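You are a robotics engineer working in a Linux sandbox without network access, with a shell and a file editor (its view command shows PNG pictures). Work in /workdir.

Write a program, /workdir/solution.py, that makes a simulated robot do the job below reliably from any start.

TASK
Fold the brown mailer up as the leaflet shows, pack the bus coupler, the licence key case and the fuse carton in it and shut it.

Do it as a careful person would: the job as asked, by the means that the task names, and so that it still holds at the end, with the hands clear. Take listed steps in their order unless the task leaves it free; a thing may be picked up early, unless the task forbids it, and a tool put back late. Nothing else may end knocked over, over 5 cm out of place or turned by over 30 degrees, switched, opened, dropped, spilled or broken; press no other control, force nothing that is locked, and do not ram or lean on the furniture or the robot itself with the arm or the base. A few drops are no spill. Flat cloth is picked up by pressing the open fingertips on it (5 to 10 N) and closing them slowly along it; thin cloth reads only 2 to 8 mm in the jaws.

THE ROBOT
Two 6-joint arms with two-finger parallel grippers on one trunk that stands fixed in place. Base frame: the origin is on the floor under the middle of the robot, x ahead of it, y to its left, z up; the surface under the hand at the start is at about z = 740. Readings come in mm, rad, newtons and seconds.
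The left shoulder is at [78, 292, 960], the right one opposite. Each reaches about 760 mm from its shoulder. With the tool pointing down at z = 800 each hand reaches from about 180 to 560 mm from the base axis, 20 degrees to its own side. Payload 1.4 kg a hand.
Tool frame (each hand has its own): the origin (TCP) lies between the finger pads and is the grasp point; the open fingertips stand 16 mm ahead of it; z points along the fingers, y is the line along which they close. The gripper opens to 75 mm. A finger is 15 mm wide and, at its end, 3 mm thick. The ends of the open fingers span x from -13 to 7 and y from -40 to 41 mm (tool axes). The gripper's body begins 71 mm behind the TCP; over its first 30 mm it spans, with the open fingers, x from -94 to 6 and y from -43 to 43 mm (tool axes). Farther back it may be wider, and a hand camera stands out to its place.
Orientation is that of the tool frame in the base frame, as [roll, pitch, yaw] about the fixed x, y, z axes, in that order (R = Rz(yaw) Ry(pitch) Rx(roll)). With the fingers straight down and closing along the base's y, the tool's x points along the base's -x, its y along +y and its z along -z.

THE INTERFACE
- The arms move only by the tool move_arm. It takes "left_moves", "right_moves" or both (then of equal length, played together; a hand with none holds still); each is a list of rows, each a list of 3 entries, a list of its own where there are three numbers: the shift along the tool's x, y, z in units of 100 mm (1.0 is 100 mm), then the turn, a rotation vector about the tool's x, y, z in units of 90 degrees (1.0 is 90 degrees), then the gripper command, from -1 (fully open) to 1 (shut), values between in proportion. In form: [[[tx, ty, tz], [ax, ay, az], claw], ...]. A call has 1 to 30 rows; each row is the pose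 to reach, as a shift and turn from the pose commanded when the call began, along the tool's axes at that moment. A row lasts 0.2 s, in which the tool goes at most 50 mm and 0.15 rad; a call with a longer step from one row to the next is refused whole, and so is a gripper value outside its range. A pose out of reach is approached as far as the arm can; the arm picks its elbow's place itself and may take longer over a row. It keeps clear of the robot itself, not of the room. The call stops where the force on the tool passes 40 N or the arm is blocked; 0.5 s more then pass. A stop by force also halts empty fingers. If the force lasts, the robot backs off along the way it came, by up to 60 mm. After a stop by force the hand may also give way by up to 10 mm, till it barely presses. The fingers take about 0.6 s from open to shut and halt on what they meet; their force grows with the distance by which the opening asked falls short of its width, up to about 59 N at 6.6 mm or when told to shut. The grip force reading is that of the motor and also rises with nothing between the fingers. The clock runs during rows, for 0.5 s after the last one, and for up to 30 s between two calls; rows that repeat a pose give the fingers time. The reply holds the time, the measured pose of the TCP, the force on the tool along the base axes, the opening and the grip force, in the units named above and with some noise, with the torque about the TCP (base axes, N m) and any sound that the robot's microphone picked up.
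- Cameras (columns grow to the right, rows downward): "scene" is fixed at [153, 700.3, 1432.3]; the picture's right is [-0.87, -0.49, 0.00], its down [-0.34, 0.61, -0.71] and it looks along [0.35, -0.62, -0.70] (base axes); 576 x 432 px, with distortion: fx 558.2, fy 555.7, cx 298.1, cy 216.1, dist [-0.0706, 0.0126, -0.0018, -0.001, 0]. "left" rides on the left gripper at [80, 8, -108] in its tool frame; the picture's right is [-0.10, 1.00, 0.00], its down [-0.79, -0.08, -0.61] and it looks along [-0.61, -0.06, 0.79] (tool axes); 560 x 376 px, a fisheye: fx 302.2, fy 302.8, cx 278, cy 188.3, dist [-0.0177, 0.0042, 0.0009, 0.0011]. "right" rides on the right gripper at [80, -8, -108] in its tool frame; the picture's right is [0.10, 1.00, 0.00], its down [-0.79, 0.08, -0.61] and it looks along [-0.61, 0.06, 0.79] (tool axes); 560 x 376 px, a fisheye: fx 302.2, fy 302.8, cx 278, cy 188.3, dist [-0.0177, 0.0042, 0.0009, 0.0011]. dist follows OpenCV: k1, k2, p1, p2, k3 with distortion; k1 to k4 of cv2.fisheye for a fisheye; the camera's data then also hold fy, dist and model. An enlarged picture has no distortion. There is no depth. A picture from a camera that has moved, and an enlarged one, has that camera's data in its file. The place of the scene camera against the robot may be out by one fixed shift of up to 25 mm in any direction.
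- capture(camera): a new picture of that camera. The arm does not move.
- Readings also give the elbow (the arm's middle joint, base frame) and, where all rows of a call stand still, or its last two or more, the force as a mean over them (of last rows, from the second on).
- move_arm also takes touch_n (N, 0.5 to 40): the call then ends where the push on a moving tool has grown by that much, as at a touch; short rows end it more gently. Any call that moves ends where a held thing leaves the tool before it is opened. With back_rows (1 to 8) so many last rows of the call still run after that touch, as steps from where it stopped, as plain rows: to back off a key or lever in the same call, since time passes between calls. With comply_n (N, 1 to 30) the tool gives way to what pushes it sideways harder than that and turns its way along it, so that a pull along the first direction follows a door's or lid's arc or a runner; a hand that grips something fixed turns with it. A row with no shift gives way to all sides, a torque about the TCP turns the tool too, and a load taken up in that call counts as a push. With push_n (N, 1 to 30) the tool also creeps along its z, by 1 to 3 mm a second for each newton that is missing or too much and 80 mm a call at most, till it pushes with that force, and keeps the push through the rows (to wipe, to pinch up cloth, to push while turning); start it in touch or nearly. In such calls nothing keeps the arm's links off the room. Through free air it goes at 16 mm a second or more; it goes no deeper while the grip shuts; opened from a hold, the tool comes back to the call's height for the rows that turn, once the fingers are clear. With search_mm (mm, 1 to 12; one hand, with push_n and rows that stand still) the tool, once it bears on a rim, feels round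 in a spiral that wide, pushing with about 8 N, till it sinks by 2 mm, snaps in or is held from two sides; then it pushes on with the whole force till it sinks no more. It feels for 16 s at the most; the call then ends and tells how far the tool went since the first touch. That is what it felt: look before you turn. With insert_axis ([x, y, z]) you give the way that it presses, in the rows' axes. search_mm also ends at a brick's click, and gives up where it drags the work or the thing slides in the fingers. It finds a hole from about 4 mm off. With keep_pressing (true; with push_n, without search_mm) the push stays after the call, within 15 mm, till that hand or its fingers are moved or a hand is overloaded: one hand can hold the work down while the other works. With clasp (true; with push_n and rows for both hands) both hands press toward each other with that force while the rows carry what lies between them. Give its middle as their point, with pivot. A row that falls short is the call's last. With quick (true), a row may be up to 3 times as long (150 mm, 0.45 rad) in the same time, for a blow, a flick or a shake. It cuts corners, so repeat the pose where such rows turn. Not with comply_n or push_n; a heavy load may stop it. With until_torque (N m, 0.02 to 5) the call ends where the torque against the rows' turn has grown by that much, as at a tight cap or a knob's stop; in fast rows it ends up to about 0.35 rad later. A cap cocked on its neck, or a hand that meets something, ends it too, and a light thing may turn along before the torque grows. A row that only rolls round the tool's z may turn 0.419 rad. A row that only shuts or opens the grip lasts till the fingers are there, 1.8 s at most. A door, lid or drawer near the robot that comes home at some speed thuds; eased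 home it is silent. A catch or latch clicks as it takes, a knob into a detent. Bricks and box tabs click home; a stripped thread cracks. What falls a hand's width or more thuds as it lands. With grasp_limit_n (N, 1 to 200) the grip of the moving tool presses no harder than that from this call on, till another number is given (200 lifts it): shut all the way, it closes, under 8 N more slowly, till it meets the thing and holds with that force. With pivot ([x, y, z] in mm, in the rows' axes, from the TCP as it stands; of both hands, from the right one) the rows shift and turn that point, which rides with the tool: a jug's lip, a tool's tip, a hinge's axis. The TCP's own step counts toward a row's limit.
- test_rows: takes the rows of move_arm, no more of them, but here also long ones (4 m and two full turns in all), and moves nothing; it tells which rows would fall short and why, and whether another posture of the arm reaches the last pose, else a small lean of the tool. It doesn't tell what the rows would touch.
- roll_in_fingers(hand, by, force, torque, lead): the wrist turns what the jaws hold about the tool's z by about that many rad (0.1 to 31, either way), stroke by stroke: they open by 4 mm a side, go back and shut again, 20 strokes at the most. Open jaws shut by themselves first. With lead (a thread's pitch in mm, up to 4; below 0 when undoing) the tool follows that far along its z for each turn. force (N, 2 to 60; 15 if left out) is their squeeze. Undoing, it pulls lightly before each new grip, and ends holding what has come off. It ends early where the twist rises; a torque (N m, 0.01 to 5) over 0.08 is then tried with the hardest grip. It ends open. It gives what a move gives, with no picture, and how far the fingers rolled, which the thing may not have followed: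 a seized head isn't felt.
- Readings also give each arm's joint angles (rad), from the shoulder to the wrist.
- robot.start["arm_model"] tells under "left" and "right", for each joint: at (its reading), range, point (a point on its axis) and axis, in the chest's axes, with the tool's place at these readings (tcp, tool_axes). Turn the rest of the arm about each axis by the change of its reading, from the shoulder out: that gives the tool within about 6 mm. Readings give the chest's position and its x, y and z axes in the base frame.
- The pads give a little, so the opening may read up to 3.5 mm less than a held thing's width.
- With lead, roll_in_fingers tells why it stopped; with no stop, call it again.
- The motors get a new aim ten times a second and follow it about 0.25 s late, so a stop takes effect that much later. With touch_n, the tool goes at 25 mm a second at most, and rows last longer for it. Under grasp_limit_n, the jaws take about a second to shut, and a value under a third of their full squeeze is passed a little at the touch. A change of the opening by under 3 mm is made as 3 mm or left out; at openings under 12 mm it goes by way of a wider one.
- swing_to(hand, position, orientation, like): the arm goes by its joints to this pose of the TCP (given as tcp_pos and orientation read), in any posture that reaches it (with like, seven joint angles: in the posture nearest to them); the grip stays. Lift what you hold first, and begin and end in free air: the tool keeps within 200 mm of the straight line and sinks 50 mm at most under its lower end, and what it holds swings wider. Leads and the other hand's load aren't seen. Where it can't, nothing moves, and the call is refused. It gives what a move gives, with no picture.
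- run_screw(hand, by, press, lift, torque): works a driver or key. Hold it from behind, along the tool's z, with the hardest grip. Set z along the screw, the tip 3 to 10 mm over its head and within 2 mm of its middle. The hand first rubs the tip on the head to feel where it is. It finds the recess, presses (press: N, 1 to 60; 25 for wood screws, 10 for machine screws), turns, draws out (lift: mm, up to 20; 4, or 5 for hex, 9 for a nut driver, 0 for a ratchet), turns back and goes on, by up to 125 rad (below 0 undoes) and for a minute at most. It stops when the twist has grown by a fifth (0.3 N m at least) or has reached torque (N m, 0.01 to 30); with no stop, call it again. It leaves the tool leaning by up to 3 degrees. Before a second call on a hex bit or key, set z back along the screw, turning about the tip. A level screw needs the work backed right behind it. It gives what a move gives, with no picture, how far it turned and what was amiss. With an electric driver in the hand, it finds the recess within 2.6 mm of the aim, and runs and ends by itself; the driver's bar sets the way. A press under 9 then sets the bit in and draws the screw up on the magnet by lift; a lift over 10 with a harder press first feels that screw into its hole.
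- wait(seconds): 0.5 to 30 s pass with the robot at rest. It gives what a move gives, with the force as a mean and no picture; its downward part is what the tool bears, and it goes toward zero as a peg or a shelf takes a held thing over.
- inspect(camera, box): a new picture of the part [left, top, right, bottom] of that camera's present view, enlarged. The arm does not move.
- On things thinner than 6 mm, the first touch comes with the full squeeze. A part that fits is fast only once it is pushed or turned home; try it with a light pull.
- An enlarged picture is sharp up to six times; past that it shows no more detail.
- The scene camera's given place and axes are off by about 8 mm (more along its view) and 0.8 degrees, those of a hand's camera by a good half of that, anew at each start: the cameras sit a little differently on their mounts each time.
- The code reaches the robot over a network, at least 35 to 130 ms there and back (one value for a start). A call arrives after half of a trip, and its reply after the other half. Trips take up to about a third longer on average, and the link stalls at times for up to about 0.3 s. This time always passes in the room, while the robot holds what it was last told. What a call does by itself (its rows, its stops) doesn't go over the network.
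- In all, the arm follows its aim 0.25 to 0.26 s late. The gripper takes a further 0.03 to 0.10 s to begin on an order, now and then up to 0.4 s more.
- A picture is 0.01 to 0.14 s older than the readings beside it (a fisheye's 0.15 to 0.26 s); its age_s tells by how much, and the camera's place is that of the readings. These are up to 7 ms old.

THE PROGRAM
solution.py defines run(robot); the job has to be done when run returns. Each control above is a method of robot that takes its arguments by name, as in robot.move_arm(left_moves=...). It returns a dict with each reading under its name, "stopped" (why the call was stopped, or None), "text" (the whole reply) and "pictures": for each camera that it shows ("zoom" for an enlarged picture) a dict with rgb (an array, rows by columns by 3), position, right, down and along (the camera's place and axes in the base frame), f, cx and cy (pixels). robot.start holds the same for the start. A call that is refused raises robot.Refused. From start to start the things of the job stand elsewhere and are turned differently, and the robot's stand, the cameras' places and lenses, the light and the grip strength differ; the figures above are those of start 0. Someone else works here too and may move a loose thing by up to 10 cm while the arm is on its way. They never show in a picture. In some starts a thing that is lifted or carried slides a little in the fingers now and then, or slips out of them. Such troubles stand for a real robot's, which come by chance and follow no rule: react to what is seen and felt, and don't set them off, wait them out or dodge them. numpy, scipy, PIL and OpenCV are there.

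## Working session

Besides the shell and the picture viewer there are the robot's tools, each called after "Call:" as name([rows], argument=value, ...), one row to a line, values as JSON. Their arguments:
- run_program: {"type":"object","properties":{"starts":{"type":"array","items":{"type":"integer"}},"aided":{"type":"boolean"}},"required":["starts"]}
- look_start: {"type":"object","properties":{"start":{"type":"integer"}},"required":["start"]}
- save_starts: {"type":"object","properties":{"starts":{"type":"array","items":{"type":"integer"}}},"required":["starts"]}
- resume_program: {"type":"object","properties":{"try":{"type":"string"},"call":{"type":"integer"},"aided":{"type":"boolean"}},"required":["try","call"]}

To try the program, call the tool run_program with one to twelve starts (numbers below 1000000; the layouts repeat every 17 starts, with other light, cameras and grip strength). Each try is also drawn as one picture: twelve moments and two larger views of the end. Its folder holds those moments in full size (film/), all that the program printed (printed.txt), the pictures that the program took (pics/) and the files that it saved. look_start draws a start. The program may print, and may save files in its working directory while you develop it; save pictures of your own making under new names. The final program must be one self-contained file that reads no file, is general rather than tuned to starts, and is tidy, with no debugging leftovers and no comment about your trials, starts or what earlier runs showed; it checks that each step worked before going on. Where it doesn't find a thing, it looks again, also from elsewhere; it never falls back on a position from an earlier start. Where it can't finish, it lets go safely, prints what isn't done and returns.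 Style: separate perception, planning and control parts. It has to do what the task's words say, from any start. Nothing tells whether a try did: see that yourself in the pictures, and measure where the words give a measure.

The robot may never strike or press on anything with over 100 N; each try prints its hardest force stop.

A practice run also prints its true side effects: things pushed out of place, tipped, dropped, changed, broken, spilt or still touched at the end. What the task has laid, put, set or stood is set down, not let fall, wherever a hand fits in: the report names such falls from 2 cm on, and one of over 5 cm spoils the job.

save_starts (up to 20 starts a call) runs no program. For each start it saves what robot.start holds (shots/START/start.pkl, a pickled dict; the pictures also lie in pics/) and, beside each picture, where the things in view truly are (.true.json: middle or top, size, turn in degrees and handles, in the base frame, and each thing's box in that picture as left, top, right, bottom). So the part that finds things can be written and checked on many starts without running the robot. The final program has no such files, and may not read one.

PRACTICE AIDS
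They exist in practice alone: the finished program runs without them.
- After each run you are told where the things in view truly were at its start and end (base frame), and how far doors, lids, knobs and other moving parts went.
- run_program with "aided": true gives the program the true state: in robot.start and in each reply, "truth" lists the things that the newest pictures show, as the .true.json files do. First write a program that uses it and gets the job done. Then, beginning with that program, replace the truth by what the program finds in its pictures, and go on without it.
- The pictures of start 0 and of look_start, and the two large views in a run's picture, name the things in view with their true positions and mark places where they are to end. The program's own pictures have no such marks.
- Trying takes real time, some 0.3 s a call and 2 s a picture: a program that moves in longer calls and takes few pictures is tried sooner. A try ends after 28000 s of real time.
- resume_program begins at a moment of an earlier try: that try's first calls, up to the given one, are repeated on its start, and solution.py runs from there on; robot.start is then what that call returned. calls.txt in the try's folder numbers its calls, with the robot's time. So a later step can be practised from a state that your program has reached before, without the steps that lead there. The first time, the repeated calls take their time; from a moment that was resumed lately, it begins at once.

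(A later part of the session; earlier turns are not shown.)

Call:
run_program(starts=[150,151,152,153,154,155,156,157,158,159,160,161])

```text
start 150: the program ran to its end; ended at 944 s after 451 calls; force stops 0; side effects: none; picture: runs/103_start150/film.png
truly, at the start (base frame, mm): brown mailer middle [437.0, -77.0, 741.0], turned -55.0 degrees; bus coupler middle [336.0, -365.0, 748.0], turned 114.0 degrees; brown mailer inside top [440.0, -74.0, 743.0], turned -55.0 degrees; licence key case middle [458.0, -339.0, 748.0], turned -165.0 degrees; fuse carton middle [471.0, 195.0, 748.0], turned -151.0 degrees; brown mailer left inner wall middle [321.0, 87.0, 741.0], turned to -0.0 degrees (shut 90.0, open 0.0); brown mailer left wall top middle [343.0, 56.0, 741.0], turned to -0.0 degrees (shut 90.0, open 0.0); brown mailer left front ear middle [305.0, -38.0, 741.0], turned to -0.0 degrees (shut 90.0, open 0.0); brown mailer left outer wall middle [366.0, 25.0, 741.0], turned to -0.0 degrees (shut 90.0, open 0.0); brown mailer left back ear middle [445.0, 61.0, 741.0], turned to 0.0 degrees (shut 90.0, open 0.0); brown mailer right front ear middle [429.0, -214.0, 741.0], turned to -0.0 degrees (shut 90.0, open 0.0); brown mailer front wall middle [366.0, -127.0, 741.0], turned to 0.0 degrees (shut 90.0, open 0.0); brown mailer back wall middle [508.0, -27.0, 741.0], turned to -0.0 degrees (shut 90.0, open 0.0); brown mailer left lid wing middle [518.0, 106.0, 741.0], turned to 0.0 degrees (shut 90.0, open 0.0); brown mailer right outer wall middle [508.0, -178.0, 741.0], turned to -0.0 degrees (shut 90.0, open 0.0); brown mailer right wall top middle [531.0, -210.0, 741.0], turned to -0.0 degrees (shut 90.0, open 0.0)
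truly, at the end (base frame, mm): brown mailer middle [400.0, 1.0, 741.0], turned -86.0 degrees; brown mailer inside top [403.0, 2.0, 743.0], turned -86.0 degrees; licence key case middle [405.0, 0.0, 767.0], turned -82.0 degrees; fuse carton middle [406.0, -6.0, 783.0], turned 97.0 degrees; brown mailer left wall top middle [394.0, 86.0, 813.0], turned to 87.5 degrees (shut 90.0, open 0.0); brown mailer right wall top middle [405.0, -84.0, 813.0], turned to 87.9 degrees (shut 90.0, open 0.0); brown mailer left outer wall middle [394.0, 90.0, 777.0], turned to 89.6 degrees (shut 90.0, open 0.0); brown mailer left inner wall middle [394.0, 82.0, 778.0], turned to 91.9 degrees (shut 90.0, open 0.0); brown mailer left lid wing middle [397.0, 78.0, 784.0], turned to 90.7 degrees (shut 90.0, open 0.0); brown mailer right outer wall middle [405.0, -87.0, 777.0], turned to 89.6 degrees (shut 90.0, open 0.0); brown mailer right inner wall middle [405.0, -80.0, 778.0], turned to 91.5 degrees (shut 90.0, open 0.0); brown mailer right lid wing middle [407.0, -75.0, 784.0], turned to 91.6 degrees (shut 90.0, open 0.0); earplugs middle [302.0, -610.0, 762.0], turned -90.0 degrees; folded blue t-shirt middle [495.0, -562.0, 771.0], turned -89.0 degrees; brown mailer lid middle [400.0, 1.0, 810.0], turned to 91.6 degrees (shut 90.0, open 0.0); brown mailer front wall middle [348.0, -2.0, 777.0], turned to 89.3 degrees (shut 90.0, open 0.0)
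truly, parts that move: brown mailer left inner wall turns from 90 (shut) to 0 (open) degrees: -0 at the start, -0 to 110.9 on the way, 91.9 at the end; brown mailer left wall top turns from 90 (shut) to 0 (open) degrees: -0 at the start, -0 to 90.4 on the way, 87.5 at the end; brown mailer left front ear turns from 90 (shut) to 0 (open) degrees: -0 at the start, -11.6 to 151.2 on the way, 89.5 at the end; brown mailer left outer wall turns from 90 (shut) to 0 (open) degrees: -0 at the start, -0 to 90.3 on the way, 89.6 at the end; brown mailer left back ear turns from 90 (shut) to 0 (open) degrees: 0 at the start, -23 to 151.1 on the way, 89.5 at the end; brown mailer right front ear turns from 90 (shut) to 0 (open) degrees: -0 at the start, -11.6 to 149.6 on the way, 89.5 at the end; brown mailer front wall turns from 90 (shut) to 0 (open) degrees: 0 at the start, 0 to 140.7 on the way, 89.3 at the end; brown mailer back wall turns from 90 (shut) to 0 (open) degrees: -0 at the start, -0 to 144.9 on the way, 91 at the end
The mailer is folded, packed and shut.

start 151: the program ran to its end; ended at 1006 s after 484 calls; force stops 0; side effects: none; picture: runs/103_start151/film.png
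truly, at the start (base frame, mm): brown mailer middle [450.0, -11.0, 741.0], turned -78.0 degrees; bus coupler middle [613.0, -157.0, 748.0], turned 20.0 degrees; brown mailer inside top [454.0, -10.0, 743.0], turned -78.0 degrees; licence key case middle [655.0, -274.0, 748.0], turned -55.0 degrees; fuse carton middle [491.0, 379.0, 748.0], turned 33.0 degrees; brown mailer left front ear middle [344.0, 76.0, 741.0], turned to -0.0 degrees (shut 90.0, open 0.0); brown mailer left wall top middle [416.0, 148.0, 741.0], turned to -0.0 degrees (shut 90.0, open 0.0); brown mailer left outer wall middle [424.0, 111.0, 741.0], turned to -0.0 degrees (shut 90.0, open 0.0); brown mailer left inner wall middle [408.0, 186.0, 741.0], turned to -0.0 degrees (shut 90.0, open 0.0); brown mailer front wall middle [366.0, -29.0, 741.0], turned to 0.0 degrees (shut 90.0, open 0.0); brown mailer right front ear middle [390.0, -134.0, 741.0], turned to -0.0 degrees (shut 90.0, open 0.0); brown mailer left back ear middle [511.0, 113.0, 741.0], turned to 0.0 degrees (shut 90.0, open 0.0); brown mailer right outer wall middle [477.0, -132.0, 741.0], turned to -0.0 degrees (shut 90.0, open 0.0); brown mailer right wall top middle [485.0, -170.0, 741.0], turned to -0.0 degrees (shut 90.0, open 0.0); brown mailer right inner wall middle [493.0, -207.0, 741.0], turned to -0.0 degrees (shut 90.0, open 0.0); brown mailer back wall middle [536.0, 8.0, 741.0], turned to -0.0 degrees (shut 90.0, open 0.0)
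truly, at the end (base frame, mm): brown mailer middle [405.0, -4.0, 741.0], turned -89.0 degrees; brown mailer inside top [409.0, -4.0, 743.0], turned -89.0 degrees; licence key case middle [405.0, -2.0, 767.0], turned 90.0 degrees; fuse carton middle [406.0, -7.0, 783.0], turned -89.0 degrees; earplugs middle [402.0, -510.0, 762.0], turned -90.0 degrees; brown mailer right wall top middle [406.0, -89.0, 813.0], turned to 90.3 degrees (shut 90.0, open 0.0); brown mailer left wall top middle [403.0, 81.0, 813.0], turned to 88.9 degrees (shut 90.0, open 0.0); brown mailer right outer wall middle [406.0, -93.0, 777.0], turned to 89.6 degrees (shut 90.0, open 0.0); brown mailer right inner wall middle [406.0, -85.0, 778.0], turned to 89.1 degrees (shut 90.0, open 0.0); brown mailer left outer wall middle [403.0, 84.0, 777.0], turned to 89.6 degrees (shut 90.0, open 0.0); brown mailer right lid wing middle [408.0, -80.0, 784.0], turned to 91.5 degrees (shut 90.0, open 0.0); brown mailer left inner wall middle [403.0, 77.0, 778.0], turned to 90.5 degrees (shut 90.0, open 0.0); brown mailer left lid wing middle [406.0, 72.0, 784.0], turned to 91.9 degrees (shut 90.0, open 0.0); brown mailer front wall middle [353.0, -5.0, 777.0], turned to 89.3 degrees (shut 90.0, open 0.0); brown mailer lid middle [405.0, -4.0, 810.0], turned to 91.6 degrees (shut 90.0, open 0.0); brown mailer tuck flap middle [356.0, -5.0, 776.0], turned to 88.1 degrees (shut 90.0, open 0.0)
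truly, parts that move: brown mailer left front ear turns from 90 (shut) to 0 (open) degrees: -0 at the start, -9.8 to 155.8 on the way, 89.5 at the end; brown mailer left wall top turns from 90 (shut) to 0 (open) degrees: -0 at the start, -0 to 92.6 on the way, 88.9 at the end; brown mailer left outer wall turns from 90 (shut) to 0 (open) degrees: -0 at the start, -0.4 to 90.3 on the way, 89.6 at the end; brown mailer left inner wall turns from 90 (shut) to 0 (open) degrees: -0 at the start, -0 to 111.3 on the way, 90.5 at the end; brown mailer front wall turns from 90 (shut) to 0 (open) degrees: 0 at the start, 0 to 139.8 on the way, 89.3 at the end; brown mailer right front ear turns from 90 (shut) to 0 (open) degrees: -0 at the start, -9.8 to 154.1 on the way, 89.5 at the end; brown mailer left back ear turns from 90 (shut) to 0 (open) degrees: 0 at the start, -23.6 to 149 on the way, 89.5 at the end; brown mailer right outer wall turns from 90 (shut) to 0 (open) degrees: -0 at the start, -0 to 90.3 on the way, 89.6 at the end
The mailer is folded, packed and shut.

start 152: the program ran to its end; ended at 983 s after 463 calls; force stops 0; side effects: none; picture: runs/103_start152/film.png
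truly, at the start (base frame, mm): brown mailer middle [294.0, -49.0, 741.0], turned -112.0 degrees; bus coupler middle [287.0, -300.0, 748.0], turned 95.0 degrees; brown mailer inside top [297.0, -50.0, 743.0], turned -112.0 degrees; licence key case middle [456.0, -303.0, 748.0], turned 50.0 degrees; fuse carton middle [599.0, 262.0, 748.0], turned -145.0 degrees; brown mailer right back ear middle [332.0, -181.0, 741.0], turned to 0.0 degrees (shut 90.0, open 0.0); brown mailer right lid wing middle [413.0, -209.0, 741.0], turned to 0.0 degrees (shut 90.0, open 0.0); brown mailer right outer wall middle [246.0, -163.0, 741.0], turned to -0.0 degrees (shut 90.0, open 0.0); brown mailer right wall top middle [231.0, -199.0, 741.0], turned to -0.0 degrees (shut 90.0, open 0.0); brown mailer right inner wall middle [217.0, -234.0, 741.0], turned to -0.0 degrees (shut 90.0, open 0.0); brown mailer left front ear middle [256.0, 84.0, 741.0], turned to -0.0 degrees (shut 90.0, open 0.0); brown mailer back wall middle [374.0, -82.0, 741.0], turned to -0.0 degrees (shut 90.0, open 0.0); brown mailer lid middle [453.0, -114.0, 741.0], turned to -0.0 degrees (shut 90.0, open 0.0); brown mailer left outer wall middle [341.0, 66.0, 741.0], turned to -0.0 degrees (shut 90.0, open 0.0); brown mailer left wall top middle [356.0, 102.0, 741.0], turned to -0.0 degrees (shut 90.0, open 0.0); brown mailer front wall middle [214.0, -15.0, 741.0], turned to 0.0 degrees (shut 90.0, open 0.0)
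truly, at the end (base frame, mm): brown mailer middle [397.0, 4.0, 741.0], turned -86.0 degrees; brown mailer inside top [401.0, 4.0, 743.0], turned -86.0 degrees; licence key case middle [399.0, 5.0, 767.0], turned 94.0 degrees; fuse carton middle [400.0, -3.0, 783.0], turned 96.0 degrees; earplugs middle [252.0, -560.0, 762.0], turned -90.0 degrees; brown mailer left wall top middle [392.0, 89.0, 813.0], turned to 88.5 degrees (shut 90.0, open 0.0); brown mailer right wall top middle [402.0, -81.0, 812.0], turned to 90.5 degrees (shut 90.0, open 0.0); folded blue t-shirt middle [445.0, -512.0, 771.0], turned -89.0 degrees; brown mailer left outer wall middle [391.0, 92.0, 777.0], turned to 89.6 degrees (shut 90.0, open 0.0); brown mailer left inner wall middle [392.0, 85.0, 778.0], turned to 90.9 degrees (shut 90.0, open 0.0); folded blue t-shirt middle [448.0, -508.0, 750.0], turned -91.0 degrees; brown mailer left lid wing middle [394.0, 80.0, 784.0], turned to 90.8 degrees (shut 90.0, open 0.0); brown mailer right outer wall middle [403.0, -85.0, 777.0], turned to 89.6 degrees (shut 90.0, open 0.0); brown mailer right inner wall middle [402.0, -77.0, 778.0], turned to 88.9 degrees (shut 90.0, open 0.0); brown mailer right lid wing middle [404.0, -72.0, 784.0], turned to 91.8 degrees (shut 90.0, open 0.0); brown mailer lid middle [397.0, 4.0, 810.0], turned to 91.6 degrees (shut 90.0, open 0.0)
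truly, parts that move: brown mailer right back ear turns from 90 (shut) to 0 (open) degrees: 0 at the start, -27 to 145.8 on the way, 89.5 at the end; brown mailer right lid wing turns from 90 (shut) to 0 (open) degrees: 0 at the start, 0 to 157.2 on the way, 91.8 at the end; brown mailer right outer wall turns from 90 (shut) to 0 (open) degrees: -0 at the start, -0 to 90.3 on the way, 89.6 at the end; brown mailer right wall top turns from 90 (shut) to 0 (open) degrees: -0 at the start, -0 to 97.3 on the way, 90.5 at the end; brown mailer right inner wall turns from 90 (shut) to 0 (open) degrees: -0 at the start, -0.1 to 111.2 on the way, 88.9 at the end; brown mailer left front ear turns from 90 (shut) to 0 (open) degrees: -0 at the start, -0.1 to 153.8 on the way, 89.5 at the end; brown mailer back wall turns from 90 (shut) to 0 (open) degrees: -0 at the start, -0 to 146.3 on the way, 91.1 at the end; brown mailer lid turns from 90 (shut) to 0 (open) degrees: -0 at the start, -7.5 to 91.6 on the way, 91.6 at the end
The mailer is folded, packed and shut.

start 153: the program ran to its end; ended at 804 s after 373 calls; force stops 0; side effects: none; picture: runs/103_start153/film.png
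truly, at the start (base frame, mm): brown mailer middle [322.0, 86.0, 741.0], turned -57.0 degrees; bus coupler middle [506.0, -125.0, 748.0], turned 82.0 degrees; brown mailer inside top [325.0, 89.0, 743.0], turned -57.0 degrees; licence key case middle [243.0, -199.0, 748.0], turned 92.0 degrees; fuse carton middle [509.0, 365.0, 748.0], turned 171.0 degrees; brown mailer right front ear middle [308.0, -50.0, 741.0], turned to -0.0 degrees (shut 90.0, open 0.0); brown mailer right outer wall middle [389.0, -18.0, 741.0], turned to -0.0 degrees (shut 90.0, open 0.0); brown mailer right wall top middle [410.0, -51.0, 741.0], turned to -0.0 degrees (shut 90.0, open 0.0); brown mailer right inner wall middle [430.0, -82.0, 741.0], turned to -0.0 degrees (shut 90.0, open 0.0); brown mailer front wall middle [249.0, 40.0, 741.0], turned to 0.0 degrees (shut 90.0, open 0.0); brown mailer left outer wall middle [255.0, 191.0, 741.0], turned to -0.0 degrees (shut 90.0, open 0.0); brown mailer left back ear middle [336.0, 223.0, 741.0], turned to 0.0 degrees (shut 90.0, open 0.0); brown mailer left wall top middle [234.0, 223.0, 741.0], turned to -0.0 degrees (shut 90.0, open 0.0); brown mailer right back ear middle [452.0, 42.0, 741.0], turned to 0.0 degrees (shut 90.0, open 0.0); brown mailer back wall middle [395.0, 134.0, 741.0], turned to -0.0 degrees (shut 90.0, open 0.0); brown mailer left front ear middle [192.0, 131.0, 741.0], turned to -0.0 degrees (shut 90.0, open 0.0)
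truly, at the end (base frame, mm): brown mailer middle [403.0, -4.0, 741.0], turned -91.0 degrees; bus coupler middle [412.0, -3.0, 751.0], turned 87.0 degrees; brown mailer inside top [407.0, -4.0, 743.0], turned -91.0 degrees; licence key case middle [200.0, -266.0, 748.0], turned 97.0 degrees; fuse carton middle [509.0, 365.0, 748.0], turned 171.0 degrees; folded blue t-shirt middle [394.0, -407.0, 771.0], turned -90.0 degrees; earplugs middle [202.0, -460.0, 762.0], turned -90.0 degrees; folded blue t-shirt middle [398.0, -404.0, 750.0], turned -92.0 degrees; brown mailer right lid wing middle [461.0, -108.0, 861.0], turned to -0.8 degrees (shut 90.0, open 0.0); brown mailer right wall top middle [401.0, -89.0, 812.0], turned to 90.6 degrees (shut 90.0, open 0.0); brown mailer left lid wing middle [465.0, 98.0, 861.0], turned to 1.2 degrees (shut 90.0, open 0.0); brown mailer left wall top middle [405.0, 81.0, 812.0], turned to 91.3 degrees (shut 90.0, open 0.0); brown mailer right front ear middle [370.0, -88.0, 777.0], turned to 89.4 degrees (shut 90.0, open 0.0); brown mailer right outer wall middle [400.0, -92.0, 777.0], turned to 89.6 degrees (shut 90.0, open 0.0); brown mailer left outer wall middle [405.0, 85.0, 777.0], turned to 89.6 degrees (shut 90.0, open 0.0); brown mailer left inner wall middle [405.0, 78.0, 778.0], turned to 88.1 degrees (shut 90.0, open 0.0)
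truly, parts that move: brown mailer right front ear turns from 90 (shut) to 0 (open) degrees: -0 at the start, -8.7 to 152 on the way, 89.4 at the end; brown mailer right outer wall turns from 90 (shut) to 0 (open) degrees: -0 at the start, -0 to 90.3 on the way, 89.6 at the end; brown mailer right wall top turns from 90 (shut) to 0 (open) degrees: -0 at the start, -0 to 98.2 on the way, 90.6 at the end; brown mailer right inner wall turns from 90 (shut) to 0 (open) degrees: -0 at the start, -0 to 112.6 on the way, 88.8 at the end; brown mailer front wall turns from 90 (shut) to 0 (open) degrees: 0 at the start, 0 to 139.3 on the way, 86.6 at the end; brown mailer left outer wall turns from 90 (shut) to 0 (open) degrees: -0 at the start, -0 to 90.3 on the way, 89.6 at the end; brown mailer left back ear turns from 90 (shut) to 0 (open) degrees: 0 at the start, -27 to 151.2 on the way, 89.4 at the end; brown mailer left wall top turns from 90 (shut) to 0 (open) degrees: -0 at the start, -0 to 97.7 on the way, 91.3 at the end
Letting go while packing the licence key case: the licence key case no longer lies where it was seen
Letting go while towing the licence key case: a pose was out of reach
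Letting go while towing the licence key case: a pose was out of reach
Letting go while towing the licence key case: a pose was out of reach
Letting go while towing the licence key case: a pose was out of reach
Gave up: the licence key case could not be brought within reach. Not done: packing the things; folding the wings and the tuck flap; shutting the lid.

start 154: the program ran to its end; ended at 1014 s after 495 calls; force stops 0; side effects: none; picture: runs/103_start154/film.png
truly, at the start (base frame, mm): brown mailer middle [427.0, 135.0, 741.0], turned 88.0 degrees; bus coupler middle [369.0, -219.0, 748.0], turned 3.0 degrees; brown mailer inside top [423.0, 135.0, 743.0], turned 88.0 degrees; licence key case middle [609.0, -133.0, 748.0], turned -153.0 degrees; fuse carton middle [476.0, 418.0, 748.0], turned 94.0 degrees; brown mailer left inner wall middle [420.0, -66.0, 741.0], turned to -0.0 degrees (shut 90.0, open 0.0); brown mailer left wall top middle [422.0, -28.0, 741.0], turned to -0.0 degrees (shut 90.0, open 0.0); brown mailer left back ear middle [338.0, 30.0, 741.0], turned to 0.0 degrees (shut 90.0, open 0.0); brown mailer left outer wall middle [423.0, 11.0, 741.0], turned to -0.0 degrees (shut 90.0, open 0.0); brown mailer left lid wing middle [252.0, 37.0, 741.0], turned to 0.0 degrees (shut 90.0, open 0.0); brown mailer lid middle [254.0, 141.0, 741.0], turned to -0.0 degrees (shut 90.0, open 0.0); brown mailer back wall middle [340.0, 138.0, 741.0], turned to -0.0 degrees (shut 90.0, open 0.0); brown mailer right lid wing middle [258.0, 244.0, 741.0], turned to 0.0 degrees (shut 90.0, open 0.0); brown mailer right back ear middle [345.0, 245.0, 741.0], turned to 0.0 degrees (shut 90.0, open 0.0); brown mailer tuck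 flap middle [173.0, 143.0, 741.0], turned to -0.0 degrees (shut 90.0, open 0.0); brown mailer right outer wall middle [431.0, 259.0, 741.0], turned to -0.0 degrees (shut 90.0, open 0.0)
truly, at the end (base frame, mm): brown mailer middle [394.0, 2.0, 741.0], turned -88.0 degrees; bus coupler middle [401.0, 1.0, 751.0], turned 92.0 degrees; brown mailer inside top [398.0, 2.0, 743.0], turned -88.0 degrees; licence key case middle [398.0, 3.0, 767.0], turned -90.0 degrees; fuse carton middle [397.0, -3.0, 783.0], turned -90.0 degrees; earplugs middle [252.0, -460.0, 762.0], turned -90.0 degrees; folded blue t-shirt middle [445.0, -412.0, 771.0], turned -89.0 degrees; folded blue t-shirt middle [448.0, -408.0, 750.0], turned -91.0 degrees; brown mailer right wall top middle [398.0, -83.0, 813.0], turned to 87.7 degrees (shut 90.0, open 0.0); brown mailer left wall top middle [391.0, 87.0, 813.0], turned to 89.9 degrees (shut 90.0, open 0.0); brown mailer right outer wall middle [398.0, -86.0, 777.0], turned to 89.6 degrees (shut 90.0, open 0.0); brown mailer left outer wall middle [391.0, 90.0, 777.0], turned to 89.6 degrees (shut 90.0, open 0.0); brown mailer right inner wall middle [397.0, -79.0, 778.0], turned to 91.8 degrees (shut 90.0, open 0.0); brown mailer left inner wall middle [391.0, 83.0, 778.0], turned to 89.5 degrees (shut 90.0, open 0.0); brown mailer right lid wing middle [399.0, -74.0, 784.0], turned to 91.2 degrees (shut 90.0, open 0.0); brown mailer left lid wing middle [394.0, 78.0, 784.0], turned to 91.2 degrees (shut 90.0, open 0.0)
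truly, parts that move: brown mailer left inner wall turns from 90 (shut) to 0 (open) degrees: -0 at the start, -0 to 111.7 on the way, 89.5 at the end; brown mailer left wall top turns from 90 (shut) to 0 (open) degrees: -0 at the start, -0 to 95.1 on the way, 89.9 at the end; brown mailer left back ear turns from 90 (shut) to 0 (open) degrees: 0 at the start, -26.6 to 150.5 on the way, 89.5 at the end; brown mailer left outer wall turns from 90 (shut) to 0 (open) degrees: -0 at the start, -0 to 90.3 on the way, 89.6 at the end; brown mailer left lid wing turns from 90 (shut) to 0 (open) degrees: 0 at the start, 0 to 155.3 on the way, 91.2 at the end; brown mailer lid turns from 90 (shut) to 0 (open) degrees: -0 at the start, -7 to 91.6 on the way, 91.6 at the end; brown mailer back wall turns from 90 (shut) to 0 (open) degrees: -0 at the start, -0 to 146.2 on the way, 91.1 at the end; brown mailer right lid wing turns from 90 (shut) to 0 (open) degrees: 0 at the start, 0 to 155.8 on the way, 91.2 at the end
The mailer is folded, packed and shut.

start 155: the program ran to its end; ended at 1097 s after 498 calls; force stops 0; side effects: none; picture: runs/103_start155/film.png
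truly, at the start (base frame, mm): brown mailer middle [455.0, 53.0, 741.0], turned -71.0 degrees; bus coupler middle [283.0, -161.0, 748.0], turned 84.0 degrees; brown mailer inside top [459.0, 54.0, 743.0], turned -71.0 degrees; licence key case middle [553.0, -258.0, 748.0], turned 91.0 degrees; fuse carton middle [521.0, 296.0, 748.0], turned -171.0 degrees; brown mailer left front ear middle [339.0, 126.0, 741.0], turned to -0.0 degrees (shut 90.0, open 0.0); brown mailer left wall top middle [401.0, 206.0, 741.0], turned to -0.0 degrees (shut 90.0, open 0.0); brown mailer left outer wall middle [414.0, 170.0, 741.0], turned to -0.0 degrees (shut 90.0, open 0.0); brown mailer left inner wall middle [389.0, 242.0, 741.0], turned to -0.0 degrees (shut 90.0, open 0.0); brown mailer right front ear middle [410.0, -77.0, 741.0], turned to -0.0 degrees (shut 90.0, open 0.0); brown mailer left back ear middle [500.0, 182.0, 741.0], turned to 0.0 degrees (shut 90.0, open 0.0); brown mailer front wall middle [373.0, 24.0, 741.0], turned to 0.0 degrees (shut 90.0, open 0.0); brown mailer right wall top middle [509.0, -101.0, 741.0], turned to -0.0 degrees (shut 90.0, open 0.0); brown mailer right inner wall middle [521.0, -137.0, 741.0], turned to -0.0 degrees (shut 90.0, open 0.0); brown mailer right outer wall middle [496.0, -65.0, 741.0], turned to -0.0 degrees (shut 90.0, open 0.0); brown mailer back wall middle [537.0, 81.0, 741.0], turned to -0.0 degrees (shut 90.0, open 0.0)
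truly, at the end (base frame, mm): brown mailer middle [401.0, 1.0, 741.0], turned -87.0 degrees; bus coupler middle [404.0, 3.0, 751.0], turned 94.0 degrees; brown mailer inside top [405.0, 1.0, 743.0], turned -87.0 degrees; licence key case middle [404.0, 5.0, 767.0], turned 93.0 degrees; fuse carton middle [405.0, -8.0, 783.0], turned 93.0 degrees; earplugs middle [302.0, -510.0, 762.0], turned -90.0 degrees; brown mailer left wall top middle [396.0, 86.0, 813.0], turned to 90.2 degrees (shut 90.0, open 0.0); brown mailer right wall top middle [406.0, -84.0, 813.0], turned to 88.8 degrees (shut 90.0, open 0.0); brown mailer left outer wall middle [395.0, 89.0, 777.0], turned to 89.6 degrees (shut 90.0, open 0.0); folded blue t-shirt middle [495.0, -462.0, 771.0], turned -89.0 degrees; brown mailer left inner wall middle [396.0, 82.0, 778.0], turned to 89.2 degrees (shut 90.0, open 0.0); brown mailer left lid wing middle [399.0, 77.0, 784.0], turned to 92.2 degrees (shut 90.0, open 0.0); brown mailer right outer wall middle [406.0, -88.0, 777.0], turned to 89.6 degrees (shut 90.0, open 0.0); brown mailer right inner wall middle [406.0, -81.0, 778.0], turned to 90.7 degrees (shut 90.0, open 0.0); brown mailer right lid wing middle [408.0, -76.0, 784.0], turned to 90.5 degrees (shut 90.0, open 0.0); folded blue t-shirt middle [498.0, -458.0, 750.0], turned -91.0 degrees
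truly, parts that move: brown mailer left front ear turns from 90 (shut) to 0 (open) degrees: -0 at the start, -8.1 to 152.4 on the way, 89.5 at the end; brown mailer left wall top turns from 90 (shut) to 0 (open) degrees: -0 at the start, -0 to 96.8 on the way, 90.2 at the end; brown mailer left outer wall turns from 90 (shut) to 0 (open) degrees: -0 at the start, -0 to 90.3 on the way, 89.6 at the end; brown mailer left inner wall turns from 90 (shut) to 0 (open) degrees: -0 at the start, -0 to 111 on the way, 89.2 at the end; brown mailer right front ear turns from 90 (shut) to 0 (open) degrees: -0 at the start, -8.1 to 150.4 on the way, 89.5 at the end; brown mailer left back ear turns from 90 (shut) to 0 (open) degrees: 0 at the start, -26.6 to 150.9 on the way, 89.5 at the end; brown mailer front wall turns from 90 (shut) to 0 (open) degrees: 0 at the start, 0 to 139 on the way, 89.4 at the end; brown mailer right wall top turns from 90 (shut) to 0 (open) degrees: -0 at the start, -0 to 97.6 on the way, 88.8 at the end
The mailer is folded, packed and shut.

start 156: the program ran to its end; ended at 1038 s after 485 calls; force stops 0; side effects: none; picture: runs/103_start156/film.png
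truly, at the start (base frame, mm): brown mailer middle [353.0, 79.0, 741.0], turned -114.0 degrees; bus coupler middle [523.0, -154.0, 748.0], turned 22.0 degrees; brown mailer inside top [357.0, 78.0, 743.0], turned -114.0 degrees; licence key case middle [311.0, -207.0, 748.0], turned -157.0 degrees; fuse carton middle [613.0, 320.0, 748.0], turned -33.0 degrees; brown mailer left front ear middle [319.0, 213.0, 741.0], turned to -0.0 degrees (shut 90.0, open 0.0); brown mailer right inner wall middle [271.0, -104.0, 741.0], turned to -0.0 degrees (shut 90.0, open 0.0); brown mailer left outer wall middle [404.0, 193.0, 741.0], turned to -0.0 degrees (shut 90.0, open 0.0); brown mailer right wall top middle [286.0, -69.0, 741.0], turned to -0.0 degrees (shut 90.0, open 0.0); brown mailer left wall top middle [420.0, 228.0, 741.0], turned to -0.0 degrees (shut 90.0, open 0.0); brown mailer right outer wall middle [302.0, -34.0, 741.0], turned to -0.0 degrees (shut 90.0, open 0.0); brown mailer right back ear middle [387.0, -54.0, 741.0], turned to 0.0 degrees (shut 90.0, open 0.0); brown mailer front wall middle [274.0, 115.0, 741.0], turned to 0.0 degrees (shut 90.0, open 0.0); brown mailer left inner wall middle [435.0, 263.0, 741.0], turned to -0.0 degrees (shut 90.0, open 0.0); brown mailer left back ear middle [475.0, 143.0, 741.0], turned to 0.0 degrees (shut 90.0, open 0.0); brown mailer right front ear middle [231.0, 16.0, 741.0], turned to -0.0 degrees (shut 90.0, open 0.0)
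truly, at the end (base frame, mm): brown mailer middle [390.0, -9.0, 741.0], turned -90.0 degrees; bus coupler middle [397.0, -8.0, 751.0], turned 91.0 degrees; brown mailer inside top [394.0, -9.0, 743.0], turned -90.0 degrees; licence key case middle [393.0, -9.0, 767.0], turned -88.0 degrees; fuse carton middle [392.0, -15.0, 783.0], turned -88.0 degrees; earplugs middle [302.0, -560.0, 762.0], turned -90.0 degrees; brown mailer right wall top middle [391.0, -94.0, 813.0], turned to 88.9 degrees (shut 90.0, open 0.0); brown mailer left wall top middle [390.0, 77.0, 813.0], turned to 90.1 degrees (shut 90.0, open 0.0); brown mailer right outer wall middle [391.0, -97.0, 777.0], turned to 89.6 degrees (shut 90.0, open 0.0); brown mailer left outer wall middle [390.0, 80.0, 777.0], turned to 89.6 degrees (shut 90.0, open 0.0); brown mailer right inner wall middle [391.0, -90.0, 778.0], turned to 90.5 degrees (shut 90.0, open 0.0); brown mailer right lid wing middle [393.0, -85.0, 784.0], turned to 91.5 degrees (shut 90.0, open 0.0); brown mailer left inner wall middle [390.0, 73.0, 778.0], turned to 89.3 degrees (shut 90.0, open 0.0); brown mailer left lid wing middle [392.0, 67.0, 784.0], turned to 92.7 degrees (shut 90.0, open 0.0); folded blue t-shirt middle [495.0, -512.0, 771.0], turned -89.0 degrees; folded blue t-shirt middle [498.0, -508.0, 750.0], turned -91.0 degrees
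truly, parts that move: brown mailer left front ear turns from 90 (shut) to 0 (open) degrees: -0 at the start, -7.2 to 156.9 on the way, 89.5 at the end; brown mailer right inner wall turns from 90 (shut) to 0 (open) degrees: -0 at the start, -0.1 to 111 on the way, 90.5 at the end; brown mailer left outer wall turns from 90 (shut) to 0 (open) degrees: -0 at the start, -0.1 to 90.3 on the way, 89.6 at the end; brown mailer right wall top turns from 90 (shut) to 0 (open) degrees: -0 at the start, -0 to 97.1 on the way, 88.9 at the end; brown mailer left wall top turns from 90 (shut) to 0 (open) degrees: -0 at the start, -0 to 96.4 on the way, 90.1 at the end; brown mailer right outer wall turns from 90 (shut) to 0 (open) degrees: -0 at the start, -0 to 90.3 on the way, 89.6 at the end; brown mailer right back ear turns from 90 (shut) to 0 (open) degrees: 0 at the start, -25.8 to 142 on the way, 89.5 at the end; brown mailer front wall turns from 90 (shut) to 0 (open) degrees: 0 at the start, 0 to 138.6 on the way, 89.3 at the end
The mailer is folded, packed and shut.

start 157: the program ran to its end; ended at 988 s after 462 calls; force stops 0; side effects: none; picture: runs/103_start157/film.png
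truly, at the start (base frame, mm): brown mailer middle [416.0, 20.0, 741.0], turned -101.0 degrees; bus coupler middle [386.0, -275.0, 748.0], turned 7.0 degrees; brown mailer inside top [420.0, 19.0, 743.0], turned -101.0 degrees; licence key case middle [608.0, -228.0, 748.0], turned -155.0 degrees; fuse carton middle [596.0, 397.0, 748.0], turned 22.0 degrees; brown mailer left front ear middle [353.0, 142.0, 741.0], turned to -0.0 degrees (shut 90.0, open 0.0); brown mailer front wall middle [331.0, 36.0, 741.0], turned to 0.0 degrees (shut 90.0, open 0.0); earplugs middle [352.0, -510.0, 762.0], turned -90.0 degrees; brown mailer left outer wall middle [440.0, 141.0, 741.0], turned to -0.0 degrees (shut 90.0, open 0.0); brown mailer left wall top middle [447.0, 180.0, 741.0], turned to -0.0 degrees (shut 90.0, open 0.0); brown mailer right front ear middle [311.0, -70.0, 741.0], turned to -0.0 degrees (shut 90.0, open 0.0); brown mailer left inner wall middle [454.0, 217.0, 741.0], turned to -0.0 degrees (shut 90.0, open 0.0); brown mailer left back ear middle [520.0, 109.0, 741.0], turned to 0.0 degrees (shut 90.0, open 0.0); brown mailer back wall middle [502.0, 3.0, 741.0], turned to -0.0 degrees (shut 90.0, open 0.0); brown mailer right outer wall middle [392.0, -102.0, 741.0], turned to -0.0 degrees (shut 90.0, open 0.0); brown mailer right wall top middle [385.0, -140.0, 741.0], turned to -0.0 degrees (shut 90.0, open 0.0)
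truly, at the end (base frame, mm): brown mailer middle [394.0, 0.0, 741.0], turned -87.0 degrees; brown mailer inside top [398.0, 0.0, 743.0], turned -87.0 degrees; licence key case middle [400.0, 1.0, 767.0], turned -87.0 degrees; fuse carton middle [399.0, -3.0, 783.0], turned -87.0 degrees; earplugs middle [352.0, -510.0, 762.0], turned -90.0 degrees; brown mailer left wall top middle [389.0, 85.0, 813.0], turned to 90.3 degrees (shut 90.0, open 0.0); brown mailer right wall top middle [399.0, -85.0, 813.0], turned to 89.5 degrees (shut 90.0, open 0.0); brown mailer left outer wall middle [389.0, 88.0, 777.0], turned to 89.6 degrees (shut 90.0, open 0.0); brown mailer right outer wall middle [399.0, -88.0, 777.0], turned to 89.6 degrees (shut 90.0, open 0.0); brown mailer left inner wall middle [389.0, 81.0, 778.0], turned to 89.1 degrees (shut 90.0, open 0.0); brown mailer left lid wing middle [392.0, 77.0, 784.0], turned to 91.2 degrees (shut 90.0, open 0.0); brown mailer right inner wall middle [398.0, -81.0, 778.0], turned to 89.9 degrees (shut 90.0, open 0.0); brown mailer right lid wing middle [400.0, -75.0, 784.0], turned to 93.2 degrees (shut 90.0, open 0.0); folded blue t-shirt middle [546.0, -462.0, 771.0], turned -89.0 degrees; folded blue t-shirt middle [548.0, -458.0, 750.0], turned -91.0 degrees; brown mailer lid middle [394.0, 0.0, 810.0], turned to 91.6 degrees (shut 90.0, open 0.0)
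truly, parts that move: brown mailer left front ear turns from 90 (shut) to 0 (open) degrees: -0 at the start, -10.3 to 153.1 on the way, 89.5 at the end; brown mailer front wall turns from 90 (shut) to 0 (open) degrees: 0 at the start, 0 to 140.1 on the way, 89.3 at the end; brown mailer left outer wall turns from 90 (shut) to 0 (open) degrees: -0 at the start, -0.2 to 90.3 on the way, 89.6 at the end; brown mailer left wall top turns from 90 (shut) to 0 (open) degrees: -0 at the start, -0 to 95.4 on the way, 90.3 at the end; brown mailer right front ear turns from 90 (shut) to 0 (open) degrees: -0 at the start, -10.3 to 151.7 on the way, 89.5 at the end; brown mailer left inner wall turns from 90 (shut) to 0 (open) degrees: -0 at the start, -0.1 to 111.5 on the way, 89.1 at the end; brown mailer left back ear turns from 90 (shut) to 0 (open) degrees: 0 at the start, -27 to 149.9 on the way, 89.5 at the end; brown mailer back wall turns from 90 (shut) to 0 (open) degrees: -0 at the start, -0 to 146.3 on the way, 91.1 at the end
The mailer is folded, packed and shut.

start 158: the program ran to its end; ended at 1192 s after 565 calls; force stops 0; side effects: none; picture: runs/103_start158/film.png
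truly, at the start (base frame, mm): brown mailer middle [418.0, 129.0, 741.0], turned -155.0 degrees; bus coupler middle [353.0, -191.0, 748.0], turned 147.0 degrees; brown mailer inside top [420.0, 126.0, 743.0], turned -155.0 degrees; licence key case middle [563.0, -192.0, 748.0], turned 76.0 degrees; fuse carton middle [636.0, 337.0, 748.0], turned -41.0 degrees; brown mailer right inner wall middle [237.0, 43.0, 741.0], turned to -0.0 degrees (shut 90.0, open 0.0); brown mailer right back ear middle [358.0, 6.0, 741.0], turned to 0.0 degrees (shut 90.0, open 0.0); brown mailer right wall top middle [271.0, 60.0, 741.0], turned to -0.0 degrees (shut 90.0, open 0.0); brown mailer right lid wing middle [399.0, -70.0, 741.0], turned to 0.0 degrees (shut 90.0, open 0.0); brown mailer right outer wall middle [306.0, 76.0, 741.0], turned to -0.0 degrees (shut 90.0, open 0.0); brown mailer right front ear middle [284.0, 160.0, 741.0], turned to -0.0 degrees (shut 90.0, open 0.0); brown mailer front wall middle [381.0, 208.0, 741.0], turned to 0.0 degrees (shut 90.0, open 0.0); brown mailer back wall middle [456.0, 51.0, 741.0], turned to -0.0 degrees (shut 90.0, open 0.0); brown mailer lid middle [492.0, -26.0, 741.0], turned to -0.0 degrees (shut 90.0, open 0.0); brown mailer left front ear middle [479.0, 253.0, 741.0], turned to -0.0 degrees (shut 90.0, open 0.0); brown mailer tuck flap middle [527.0, -100.0, 741.0], turned to -0.0 degrees (shut 90.0, open 0.0)
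truly, at the end (base frame, mm): brown mailer middle [393.0, 2.0, 741.0], turned -87.0 degrees; brown mailer inside top [397.0, 2.0, 743.0], turned -87.0 degrees; licence key case middle [395.0, 3.0, 767.0], turned 93.0 degrees; fuse carton middle [394.0, 2.0, 783.0], turned -86.0 degrees; earplugs middle [302.0, -460.0, 762.0], turned -90.0 degrees; brown mailer left wall top middle [389.0, 87.0, 813.0], turned to 90.3 degrees (shut 90.0, open 0.0); brown mailer right wall top middle [397.0, -83.0, 813.0], turned to 89.4 degrees (shut 90.0, open 0.0); folded blue t-shirt middle [495.0, -412.0, 771.0], turned -89.0 degrees; brown mailer left outer wall middle [389.0, 90.0, 777.0], turned to 89.6 degrees (shut 90.0, open 0.0); folded blue t-shirt middle [498.0, -408.0, 750.0], turned -91.0 degrees; brown mailer right outer wall middle [397.0, -87.0, 777.0], turned to 89.6 degrees (shut 90.0, open 0.0); brown mailer left inner wall middle [389.0, 83.0, 778.0], turned to 89.1 degrees (shut 90.0, open 0.0); brown mailer left lid wing middle [392.0, 78.0, 784.0], turned to 91.0 degrees (shut 90.0, open 0.0); brown mailer right inner wall middle [397.0, -80.0, 778.0], turned to 90.0 degrees (shut 90.0, open 0.0); brown mailer right lid wing middle [399.0, -75.0, 784.0], turned to 90.5 degrees (shut 90.0, open 0.0); brown mailer lid middle [393.0, 2.0, 810.0], turned to 91.6 degrees (shut 90.0, open 0.0)
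truly, parts that move: brown mailer right inner wall turns from 90 (shut) to 0 (open) degrees: -0 at the start, -0.1 to 111.1 on the way, 90 at the end; brown mailer right back ear turns from 90 (shut) to 0 (open) degrees: 0 at the start, -27.9 to 147 on the way, 89.5 at the end; brown mailer right wall top turns from 90 (shut) to 0 (open) degrees: -0 at the start, -0 to 96.6 on the way, 89.4 at the end; brown mailer right lid wing turns from 90 (shut) to 0 (open) degrees: 0 at the start, 0 to 155.3 on the way, 90.5 at the end; brown mailer right outer wall turns from 90 (shut) to 0 (open) degrees: -0 at the start, -0 to 90.3 on the way, 89.6 at the end; brown mailer right front ear turns from 90 (shut) to 0 (open) degrees: -0 at the start, -9 to 152.5 on the way, 89.5 at the end; brown mailer front wall turns from 90 (shut) to 0 (open) degrees: 0 at the start, 0 to 139.5 on the way, 89.3 at the end; brown mailer back wall turns from 90 (shut) to 0 (open) degrees: -0 at the start, -0 to 146.7 on the way, 91.1 at the end
Letting go while towing the fuse carton: the fuse carton no longer lies where it was seen
Letting go while packing the fuse carton: stopped in row 6 (left hand): the held thing left the tool; the commanded pose is now the measured one
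The mailer is folded, packed and shut.

start 159: the program ran to its end; ended at 1107 s after 511 calls; force stops 0; side effects: none; picture: runs/103_start159/film.png
truly, at the start (base frame, mm): brown mailer middle [346.0, 41.0, 741.0], turned -66.0 degrees; bus coupler middle [350.0, -237.0, 748.0], turned -165.0 degrees; brown mailer inside top [350.0, 43.0, 743.0], turned -66.0 degrees; licence key case middle [571.0, -109.0, 748.0], turned 35.0 degrees; fuse carton middle [446.0, 303.0, 748.0], turned 32.0 degrees; brown mailer left outer wall middle [295.0, 154.0, 741.0], turned to -0.0 degrees (shut 90.0, open 0.0); brown mailer left wall top middle [279.0, 190.0, 741.0], turned to -0.0 degrees (shut 90.0, open 0.0); brown mailer left front ear middle [224.0, 104.0, 741.0], turned to -0.0 degrees (shut 90.0, open 0.0); brown mailer left back ear middle [380.0, 174.0, 741.0], turned to 0.0 degrees (shut 90.0, open 0.0); brown mailer left inner wall middle [264.0, 224.0, 741.0], turned to -0.0 degrees (shut 90.0, open 0.0); brown mailer front wall middle [267.0, 6.0, 741.0], turned to 0.0 degrees (shut 90.0, open 0.0); brown mailer back wall middle [425.0, 77.0, 741.0], turned to -0.0 degrees (shut 90.0, open 0.0); brown mailer right front ear middle [312.0, -92.0, 741.0], turned to -0.0 degrees (shut 90.0, open 0.0); brown mailer left lid wing middle [460.0, 206.0, 741.0], turned to 0.0 degrees (shut 90.0, open 0.0); brown mailer right outer wall middle [397.0, -72.0, 741.0], turned to -0.0 degrees (shut 90.0, open 0.0); brown mailer right wall top middle [413.0, -107.0, 741.0], turned to -0.0 degrees (shut 90.0, open 0.0)
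truly, at the end (base frame, mm): brown mailer middle [377.0, -1.0, 741.0], turned -85.0 degrees; brown mailer inside top [381.0, -1.0, 743.0], turned -85.0 degrees; licence key case middle [381.0, -3.0, 767.0], turned 99.0 degrees; fuse carton middle [380.0, -7.0, 783.0], turned -83.0 degrees; earplugs middle [252.0, -510.0, 762.0], turned -90.0 degrees; folded blue t-shirt middle [446.0, -462.0, 771.0], turned -89.0 degrees; brown mailer left wall top middle [369.0, 84.0, 813.0], turned to 88.2 degrees (shut 90.0, open 0.0); brown mailer right wall top middle [385.0, -86.0, 813.0], turned to 88.6 degrees (shut 90.0, open 0.0); folded blue t-shirt middle [448.0, -458.0, 750.0], turned -91.0 degrees; brown mailer left outer wall middle [369.0, 87.0, 777.0], turned to 89.6 degrees (shut 90.0, open 0.0); brown mailer right outer wall middle [385.0, -89.0, 777.0], turned to 89.6 degrees (shut 90.0, open 0.0); brown mailer left inner wall middle [370.0, 80.0, 778.0], turned to 91.2 degrees (shut 90.0, open 0.0); brown mailer left lid wing middle [372.0, 75.0, 784.0], turned to 91.8 degrees (shut 90.0, open 0.0); brown mailer right inner wall middle [385.0, -82.0, 778.0], turned to 90.8 degrees (shut 90.0, open 0.0); brown mailer right lid wing middle [386.0, -77.0, 784.0], turned to 91.5 degrees (shut 90.0, open 0.0); brown mailer front wall middle [325.0, -6.0, 777.0], turned to 89.3 degrees (shut 90.0, open 0.0)
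truly, parts that move: brown mailer left outer wall turns from 90 (shut) to 0 (open) degrees: -0 at the start, -0 to 90.3 on the way, 89.6 at the end; brown mailer left wall top turns from 90 (shut) to 0 (open) degrees: -0 at the start, -0 to 91.5 on the way, 88.2 at the end; brown mailer left front ear turns from 90 (shut) to 0 (open) degrees: -0 at the start, -7.7 to 156.1 on the way, 89.5 at the end; brown mailer left back ear turns from 90 (shut) to 0 (open) degrees: 0 at the start, -24 to 150.3 on the way, 89.5 at the end; brown mailer left inner wall turns from 90 (shut) to 0 (open) degrees: -0 at the start, -0.1 to 111.8 on the way, 91.2 at the end; brown mailer front wall turns from 90 (shut) to 0 (open) degrees: 0 at the start, 0 to 138.8 on the way, 89.3 at the end; brown mailer back wall turns from 90 (shut) to 0 (open) degrees: -0 at the start, -0 to 145.3 on the way, 91.1 at the end; brown mailer right front ear turns from 90 (shut) to 0 (open) degrees: -0 at the start, -7.7 to 152 on the way, 89.5 at the end
The mailer is folded, packed and shut.

start 160: the program ran to its end; ended at 1086 s after 498 calls; force stops 0; side effects: none; picture: runs/103_start160/film.png
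truly, at the start (base frame, mm): brown mailer middle [434.0, -3.0, 741.0], turned -60.0 degrees; bus coupler middle [348.0, -296.0, 748.0], turned 136.0 degrees; brown mailer inside top [438.0, -1.0, 743.0], turned -60.0 degrees; licence key case middle [646.0, -298.0, 748.0], turned -129.0 degrees; fuse carton middle [598.0, 267.0, 748.0], turned -44.0 degrees; brown mailer right front ear middle [413.0, -139.0, 741.0], turned to -0.0 degrees (shut 90.0, open 0.0); brown mailer left front ear middle [307.0, 48.0, 741.0], turned to -0.0 degrees (shut 90.0, open 0.0); brown mailer front wall middle [359.0, -46.0, 741.0], turned to 0.0 degrees (shut 90.0, open 0.0); brown mailer left wall top middle [353.0, 138.0, 741.0], turned to -0.0 degrees (shut 90.0, open 0.0); brown mailer left inner wall middle [335.0, 171.0, 741.0], turned to -0.0 degrees (shut 90.0, open 0.0); brown mailer left outer wall middle [373.0, 105.0, 741.0], turned to -0.0 degrees (shut 90.0, open 0.0); brown mailer right outer wall middle [496.0, -111.0, 741.0], turned to -0.0 degrees (shut 90.0, open 0.0); brown mailer right wall top middle [515.0, -145.0, 741.0], turned to -0.0 degrees (shut 90.0, open 0.0); brown mailer left back ear middle [455.0, 133.0, 741.0], turned to 0.0 degrees (shut 90.0, open 0.0); brown mailer right inner wall middle [534.0, -178.0, 741.0], turned to -0.0 degrees (shut 90.0, open 0.0); brown mailer back wall middle [510.0, 40.0, 741.0], turned to -0.0 degrees (shut 90.0, open 0.0)
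truly, at the end (base frame, mm): brown mailer middle [399.0, 4.0, 741.0], turned -87.0 degrees; brown mailer inside top [403.0, 4.0, 743.0], turned -87.0 degrees; licence key case middle [402.0, 4.0, 767.0], turned -85.0 degrees; fuse carton middle [404.0, -3.0, 783.0], turned -86.0 degrees; brown mailer left wall top middle [394.0, 89.0, 813.0], turned to 89.4 degrees (shut 90.0, open 0.0); brown mailer right wall top middle [404.0, -81.0, 813.0], turned to 88.8 degrees (shut 90.0, open 0.0); earplugs middle [352.0, -560.0, 762.0], turned -90.0 degrees; brown mailer left outer wall middle [394.0, 93.0, 777.0], turned to 89.6 degrees (shut 90.0, open 0.0); brown mailer left inner wall middle [394.0, 86.0, 778.0], turned to 90.0 degrees (shut 90.0, open 0.0); brown mailer left lid wing middle [397.0, 80.0, 784.0], turned to 92.1 degrees (shut 90.0, open 0.0); brown mailer right outer wall middle [404.0, -84.0, 777.0], turned to 89.6 degrees (shut 90.0, open 0.0); brown mailer right inner wall middle [403.0, -77.0, 778.0], turned to 90.6 degrees (shut 90.0, open 0.0); brown mailer right lid wing middle [406.0, -72.0, 784.0], turned to 90.8 degrees (shut 90.0, open 0.0); brown mailer lid middle [399.0, 4.0, 810.0], turned to 91.6 degrees (shut 90.0, open 0.0); folded blue t-shirt middle [545.0, -512.0, 771.0], turned -89.0 degrees; brown mailer front wall middle [347.0, 1.0, 777.0], turned to 89.3 degrees (shut 90.0, open 0.0)
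truly, parts that move: brown mailer right front ear turns from 90 (shut) to 0 (open) degrees: -0 at the start, -10.6 to 147.8 on the way, 89.5 at the end; brown mailer left front ear turns from 90 (shut) to 0 (open) degrees: -0 at the start, -10.6 to 152.8 on the way, 89.5 at the end; brown mailer front wall turns from 90 (shut) to 0 (open) degrees: 0 at the start, 0 to 140.2 on the way, 89.3 at the end; brown mailer left wall top turns from 90 (shut) to 0 (open) degrees: -0 at the start, -0 to 92.5 on the way, 89.4 at the end; brown mailer left inner wall turns from 90 (shut) to 0 (open) degrees: -0 at the start, -0 to 111.9 on the way, 90 at the end; brown mailer left outer wall turns from 90 (shut) to 0 (open) degrees: -0 at the start, -0.1 to 90.3 on the way, 89.6 at the end; brown mailer right outer wall turns from 90 (shut) to 0 (open) degrees: -0 at the start, -0 to 90.3 on the way, 89.6 at the end; brown mailer right wall top turns from 90 (shut) to 0 (open) degrees: -0 at the start, -0 to 93.8 on the way, 88.8 at the end
The mailer is folded, packed and shut.

start 161: the program ran to its end; ended at 1018 s after 487 calls; force stops 0; side effects: none; picture: runs/103_start161/film.png
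truly, at the start (base frame, mm): brown mailer middle [350.0, -95.0, 741.0], turned -68.0 degrees; bus coupler middle [263.0, -373.0, 748.0], turned 20.0 degrees; brown mailer inside top [354.0, -94.0, 743.0], turned -68.0 degrees; licence key case middle [538.0, -314.0, 748.0], turned 62.0 degrees; fuse carton middle [331.0, 236.0, 748.0], turned 119.0 degrees; brown mailer right front ear middle [311.0, -227.0, 741.0], turned to -0.0 degrees (shut 90.0, open 0.0); brown mailer left outer wall middle [304.0, 20.0, 741.0], turned to -0.0 degrees (shut 90.0, open 0.0); brown mailer left wall top middle [289.0, 56.0, 741.0], turned to -0.0 degrees (shut 90.0, open 0.0); brown mailer left inner wall middle [275.0, 91.0, 741.0], turned to -0.0 degrees (shut 90.0, open 0.0); brown mailer left front ear middle [230.0, -27.0, 741.0], turned to -0.0 degrees (shut 90.0, open 0.0); brown mailer right wall top middle [411.0, -246.0, 741.0], turned to -0.0 degrees (shut 90.0, open 0.0); brown mailer right outer wall middle [396.0, -210.0, 741.0], turned to -0.0 degrees (shut 90.0, open 0.0); brown mailer right inner wall middle [425.0, -281.0, 741.0], turned to -0.0 degrees (shut 90.0, open 0.0); brown mailer left back ear middle [389.0, 37.0, 741.0], turned to 0.0 degrees (shut 90.0, open 0.0); brown mailer front wall middle [270.0, -128.0, 741.0], turned to 0.0 degrees (shut 90.0, open 0.0); brown mailer back wall middle [431.0, -62.0, 741.0], turned to -0.0 degrees (shut 90.0, open 0.0)
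truly, at the end (base frame, mm): brown mailer middle [388.0, -1.0, 741.0], turned -89.0 degrees; brown mailer inside top [392.0, -1.0, 743.0], turned -89.0 degrees; licence key case middle [390.0, 0.0, 767.0], turned 93.0 degrees; fuse carton middle [394.0, -4.0, 783.0], turned 94.0 degrees; brown mailer left wall top middle [386.0, 84.0, 813.0], turned to 88.4 degrees (shut 90.0, open 0.0); brown mailer right wall top middle [389.0, -87.0, 812.0], turned to 90.8 degrees (shut 90.0, open 0.0); brown mailer left outer wall middle [386.0, 87.0, 777.0], turned to 89.6 degrees (shut 90.0, open 0.0); brown mailer right outer wall middle [389.0, -90.0, 777.0], turned to 89.6 degrees (shut 90.0, open 0.0); brown mailer left inner wall middle [386.0, 80.0, 778.0], turned to 91.0 degrees (shut 90.0, open 0.0); folded blue t-shirt middle [395.0, -562.0, 771.0], turned -89.0 degrees; brown mailer left lid wing middle [388.0, 75.0, 784.0], turned to 90.5 degrees (shut 90.0, open 0.0); black terminal plug middle [465.0, 482.0, 751.0], turned -96.0 degrees; brown mailer right inner wall middle [389.0, -83.0, 778.0], turned to 88.6 degrees (shut 90.0, open 0.0); brown mailer right lid wing middle [391.0, -78.0, 784.0], turned to 90.0 degrees (shut 90.0, open 0.0); folded blue t-shirt middle [398.0, -558.0, 750.0], turned -91.0 degrees; earplugs middle [202.0, -610.0, 762.0], turned -90.0 degrees
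truly, parts that move: brown mailer right front ear turns from 90 (shut) to 0 (open) degrees: -0 at the start, -11 to 153.9 on the way, 89.5 at the end; brown mailer left outer wall turns from 90 (shut) to 0 (open) degrees: -0 at the start, -0 to 90.3 on the way, 89.6 at the end; brown mailer left wall top turns from 90 (shut) to 0 (open) degrees: -0 at the start, -0 to 96.2 on the way, 88.4 at the end; brown mailer left inner wall turns from 90 (shut) to 0 (open) degrees: -0 at the start, -0 to 110.9 on the way, 91 at the end; brown mailer left front ear turns from 90 (shut) to 0 (open) degrees: -0 at the start, -11 to 152 on the way, 89.5 at the end; brown mailer right wall top turns from 90 (shut) to 0 (open) degrees: -0 at the start, -0 to 97.8 on the way, 90.8 at the end; brown mailer right outer wall turns from 90 (shut) to 0 (open) degrees: -0 at the start, -0 to 90.3 on the way, 89.6 at the end; brown mailer right inner wall turns from 90 (shut) to 0 (open) degrees: -0 at the start, -0 to 110.7 on the way, 88.6 at the end
Letting go while towing the bus coupler: the bus coupler no longer lies where it was seen
The mailer is folded, packed and shut.
```

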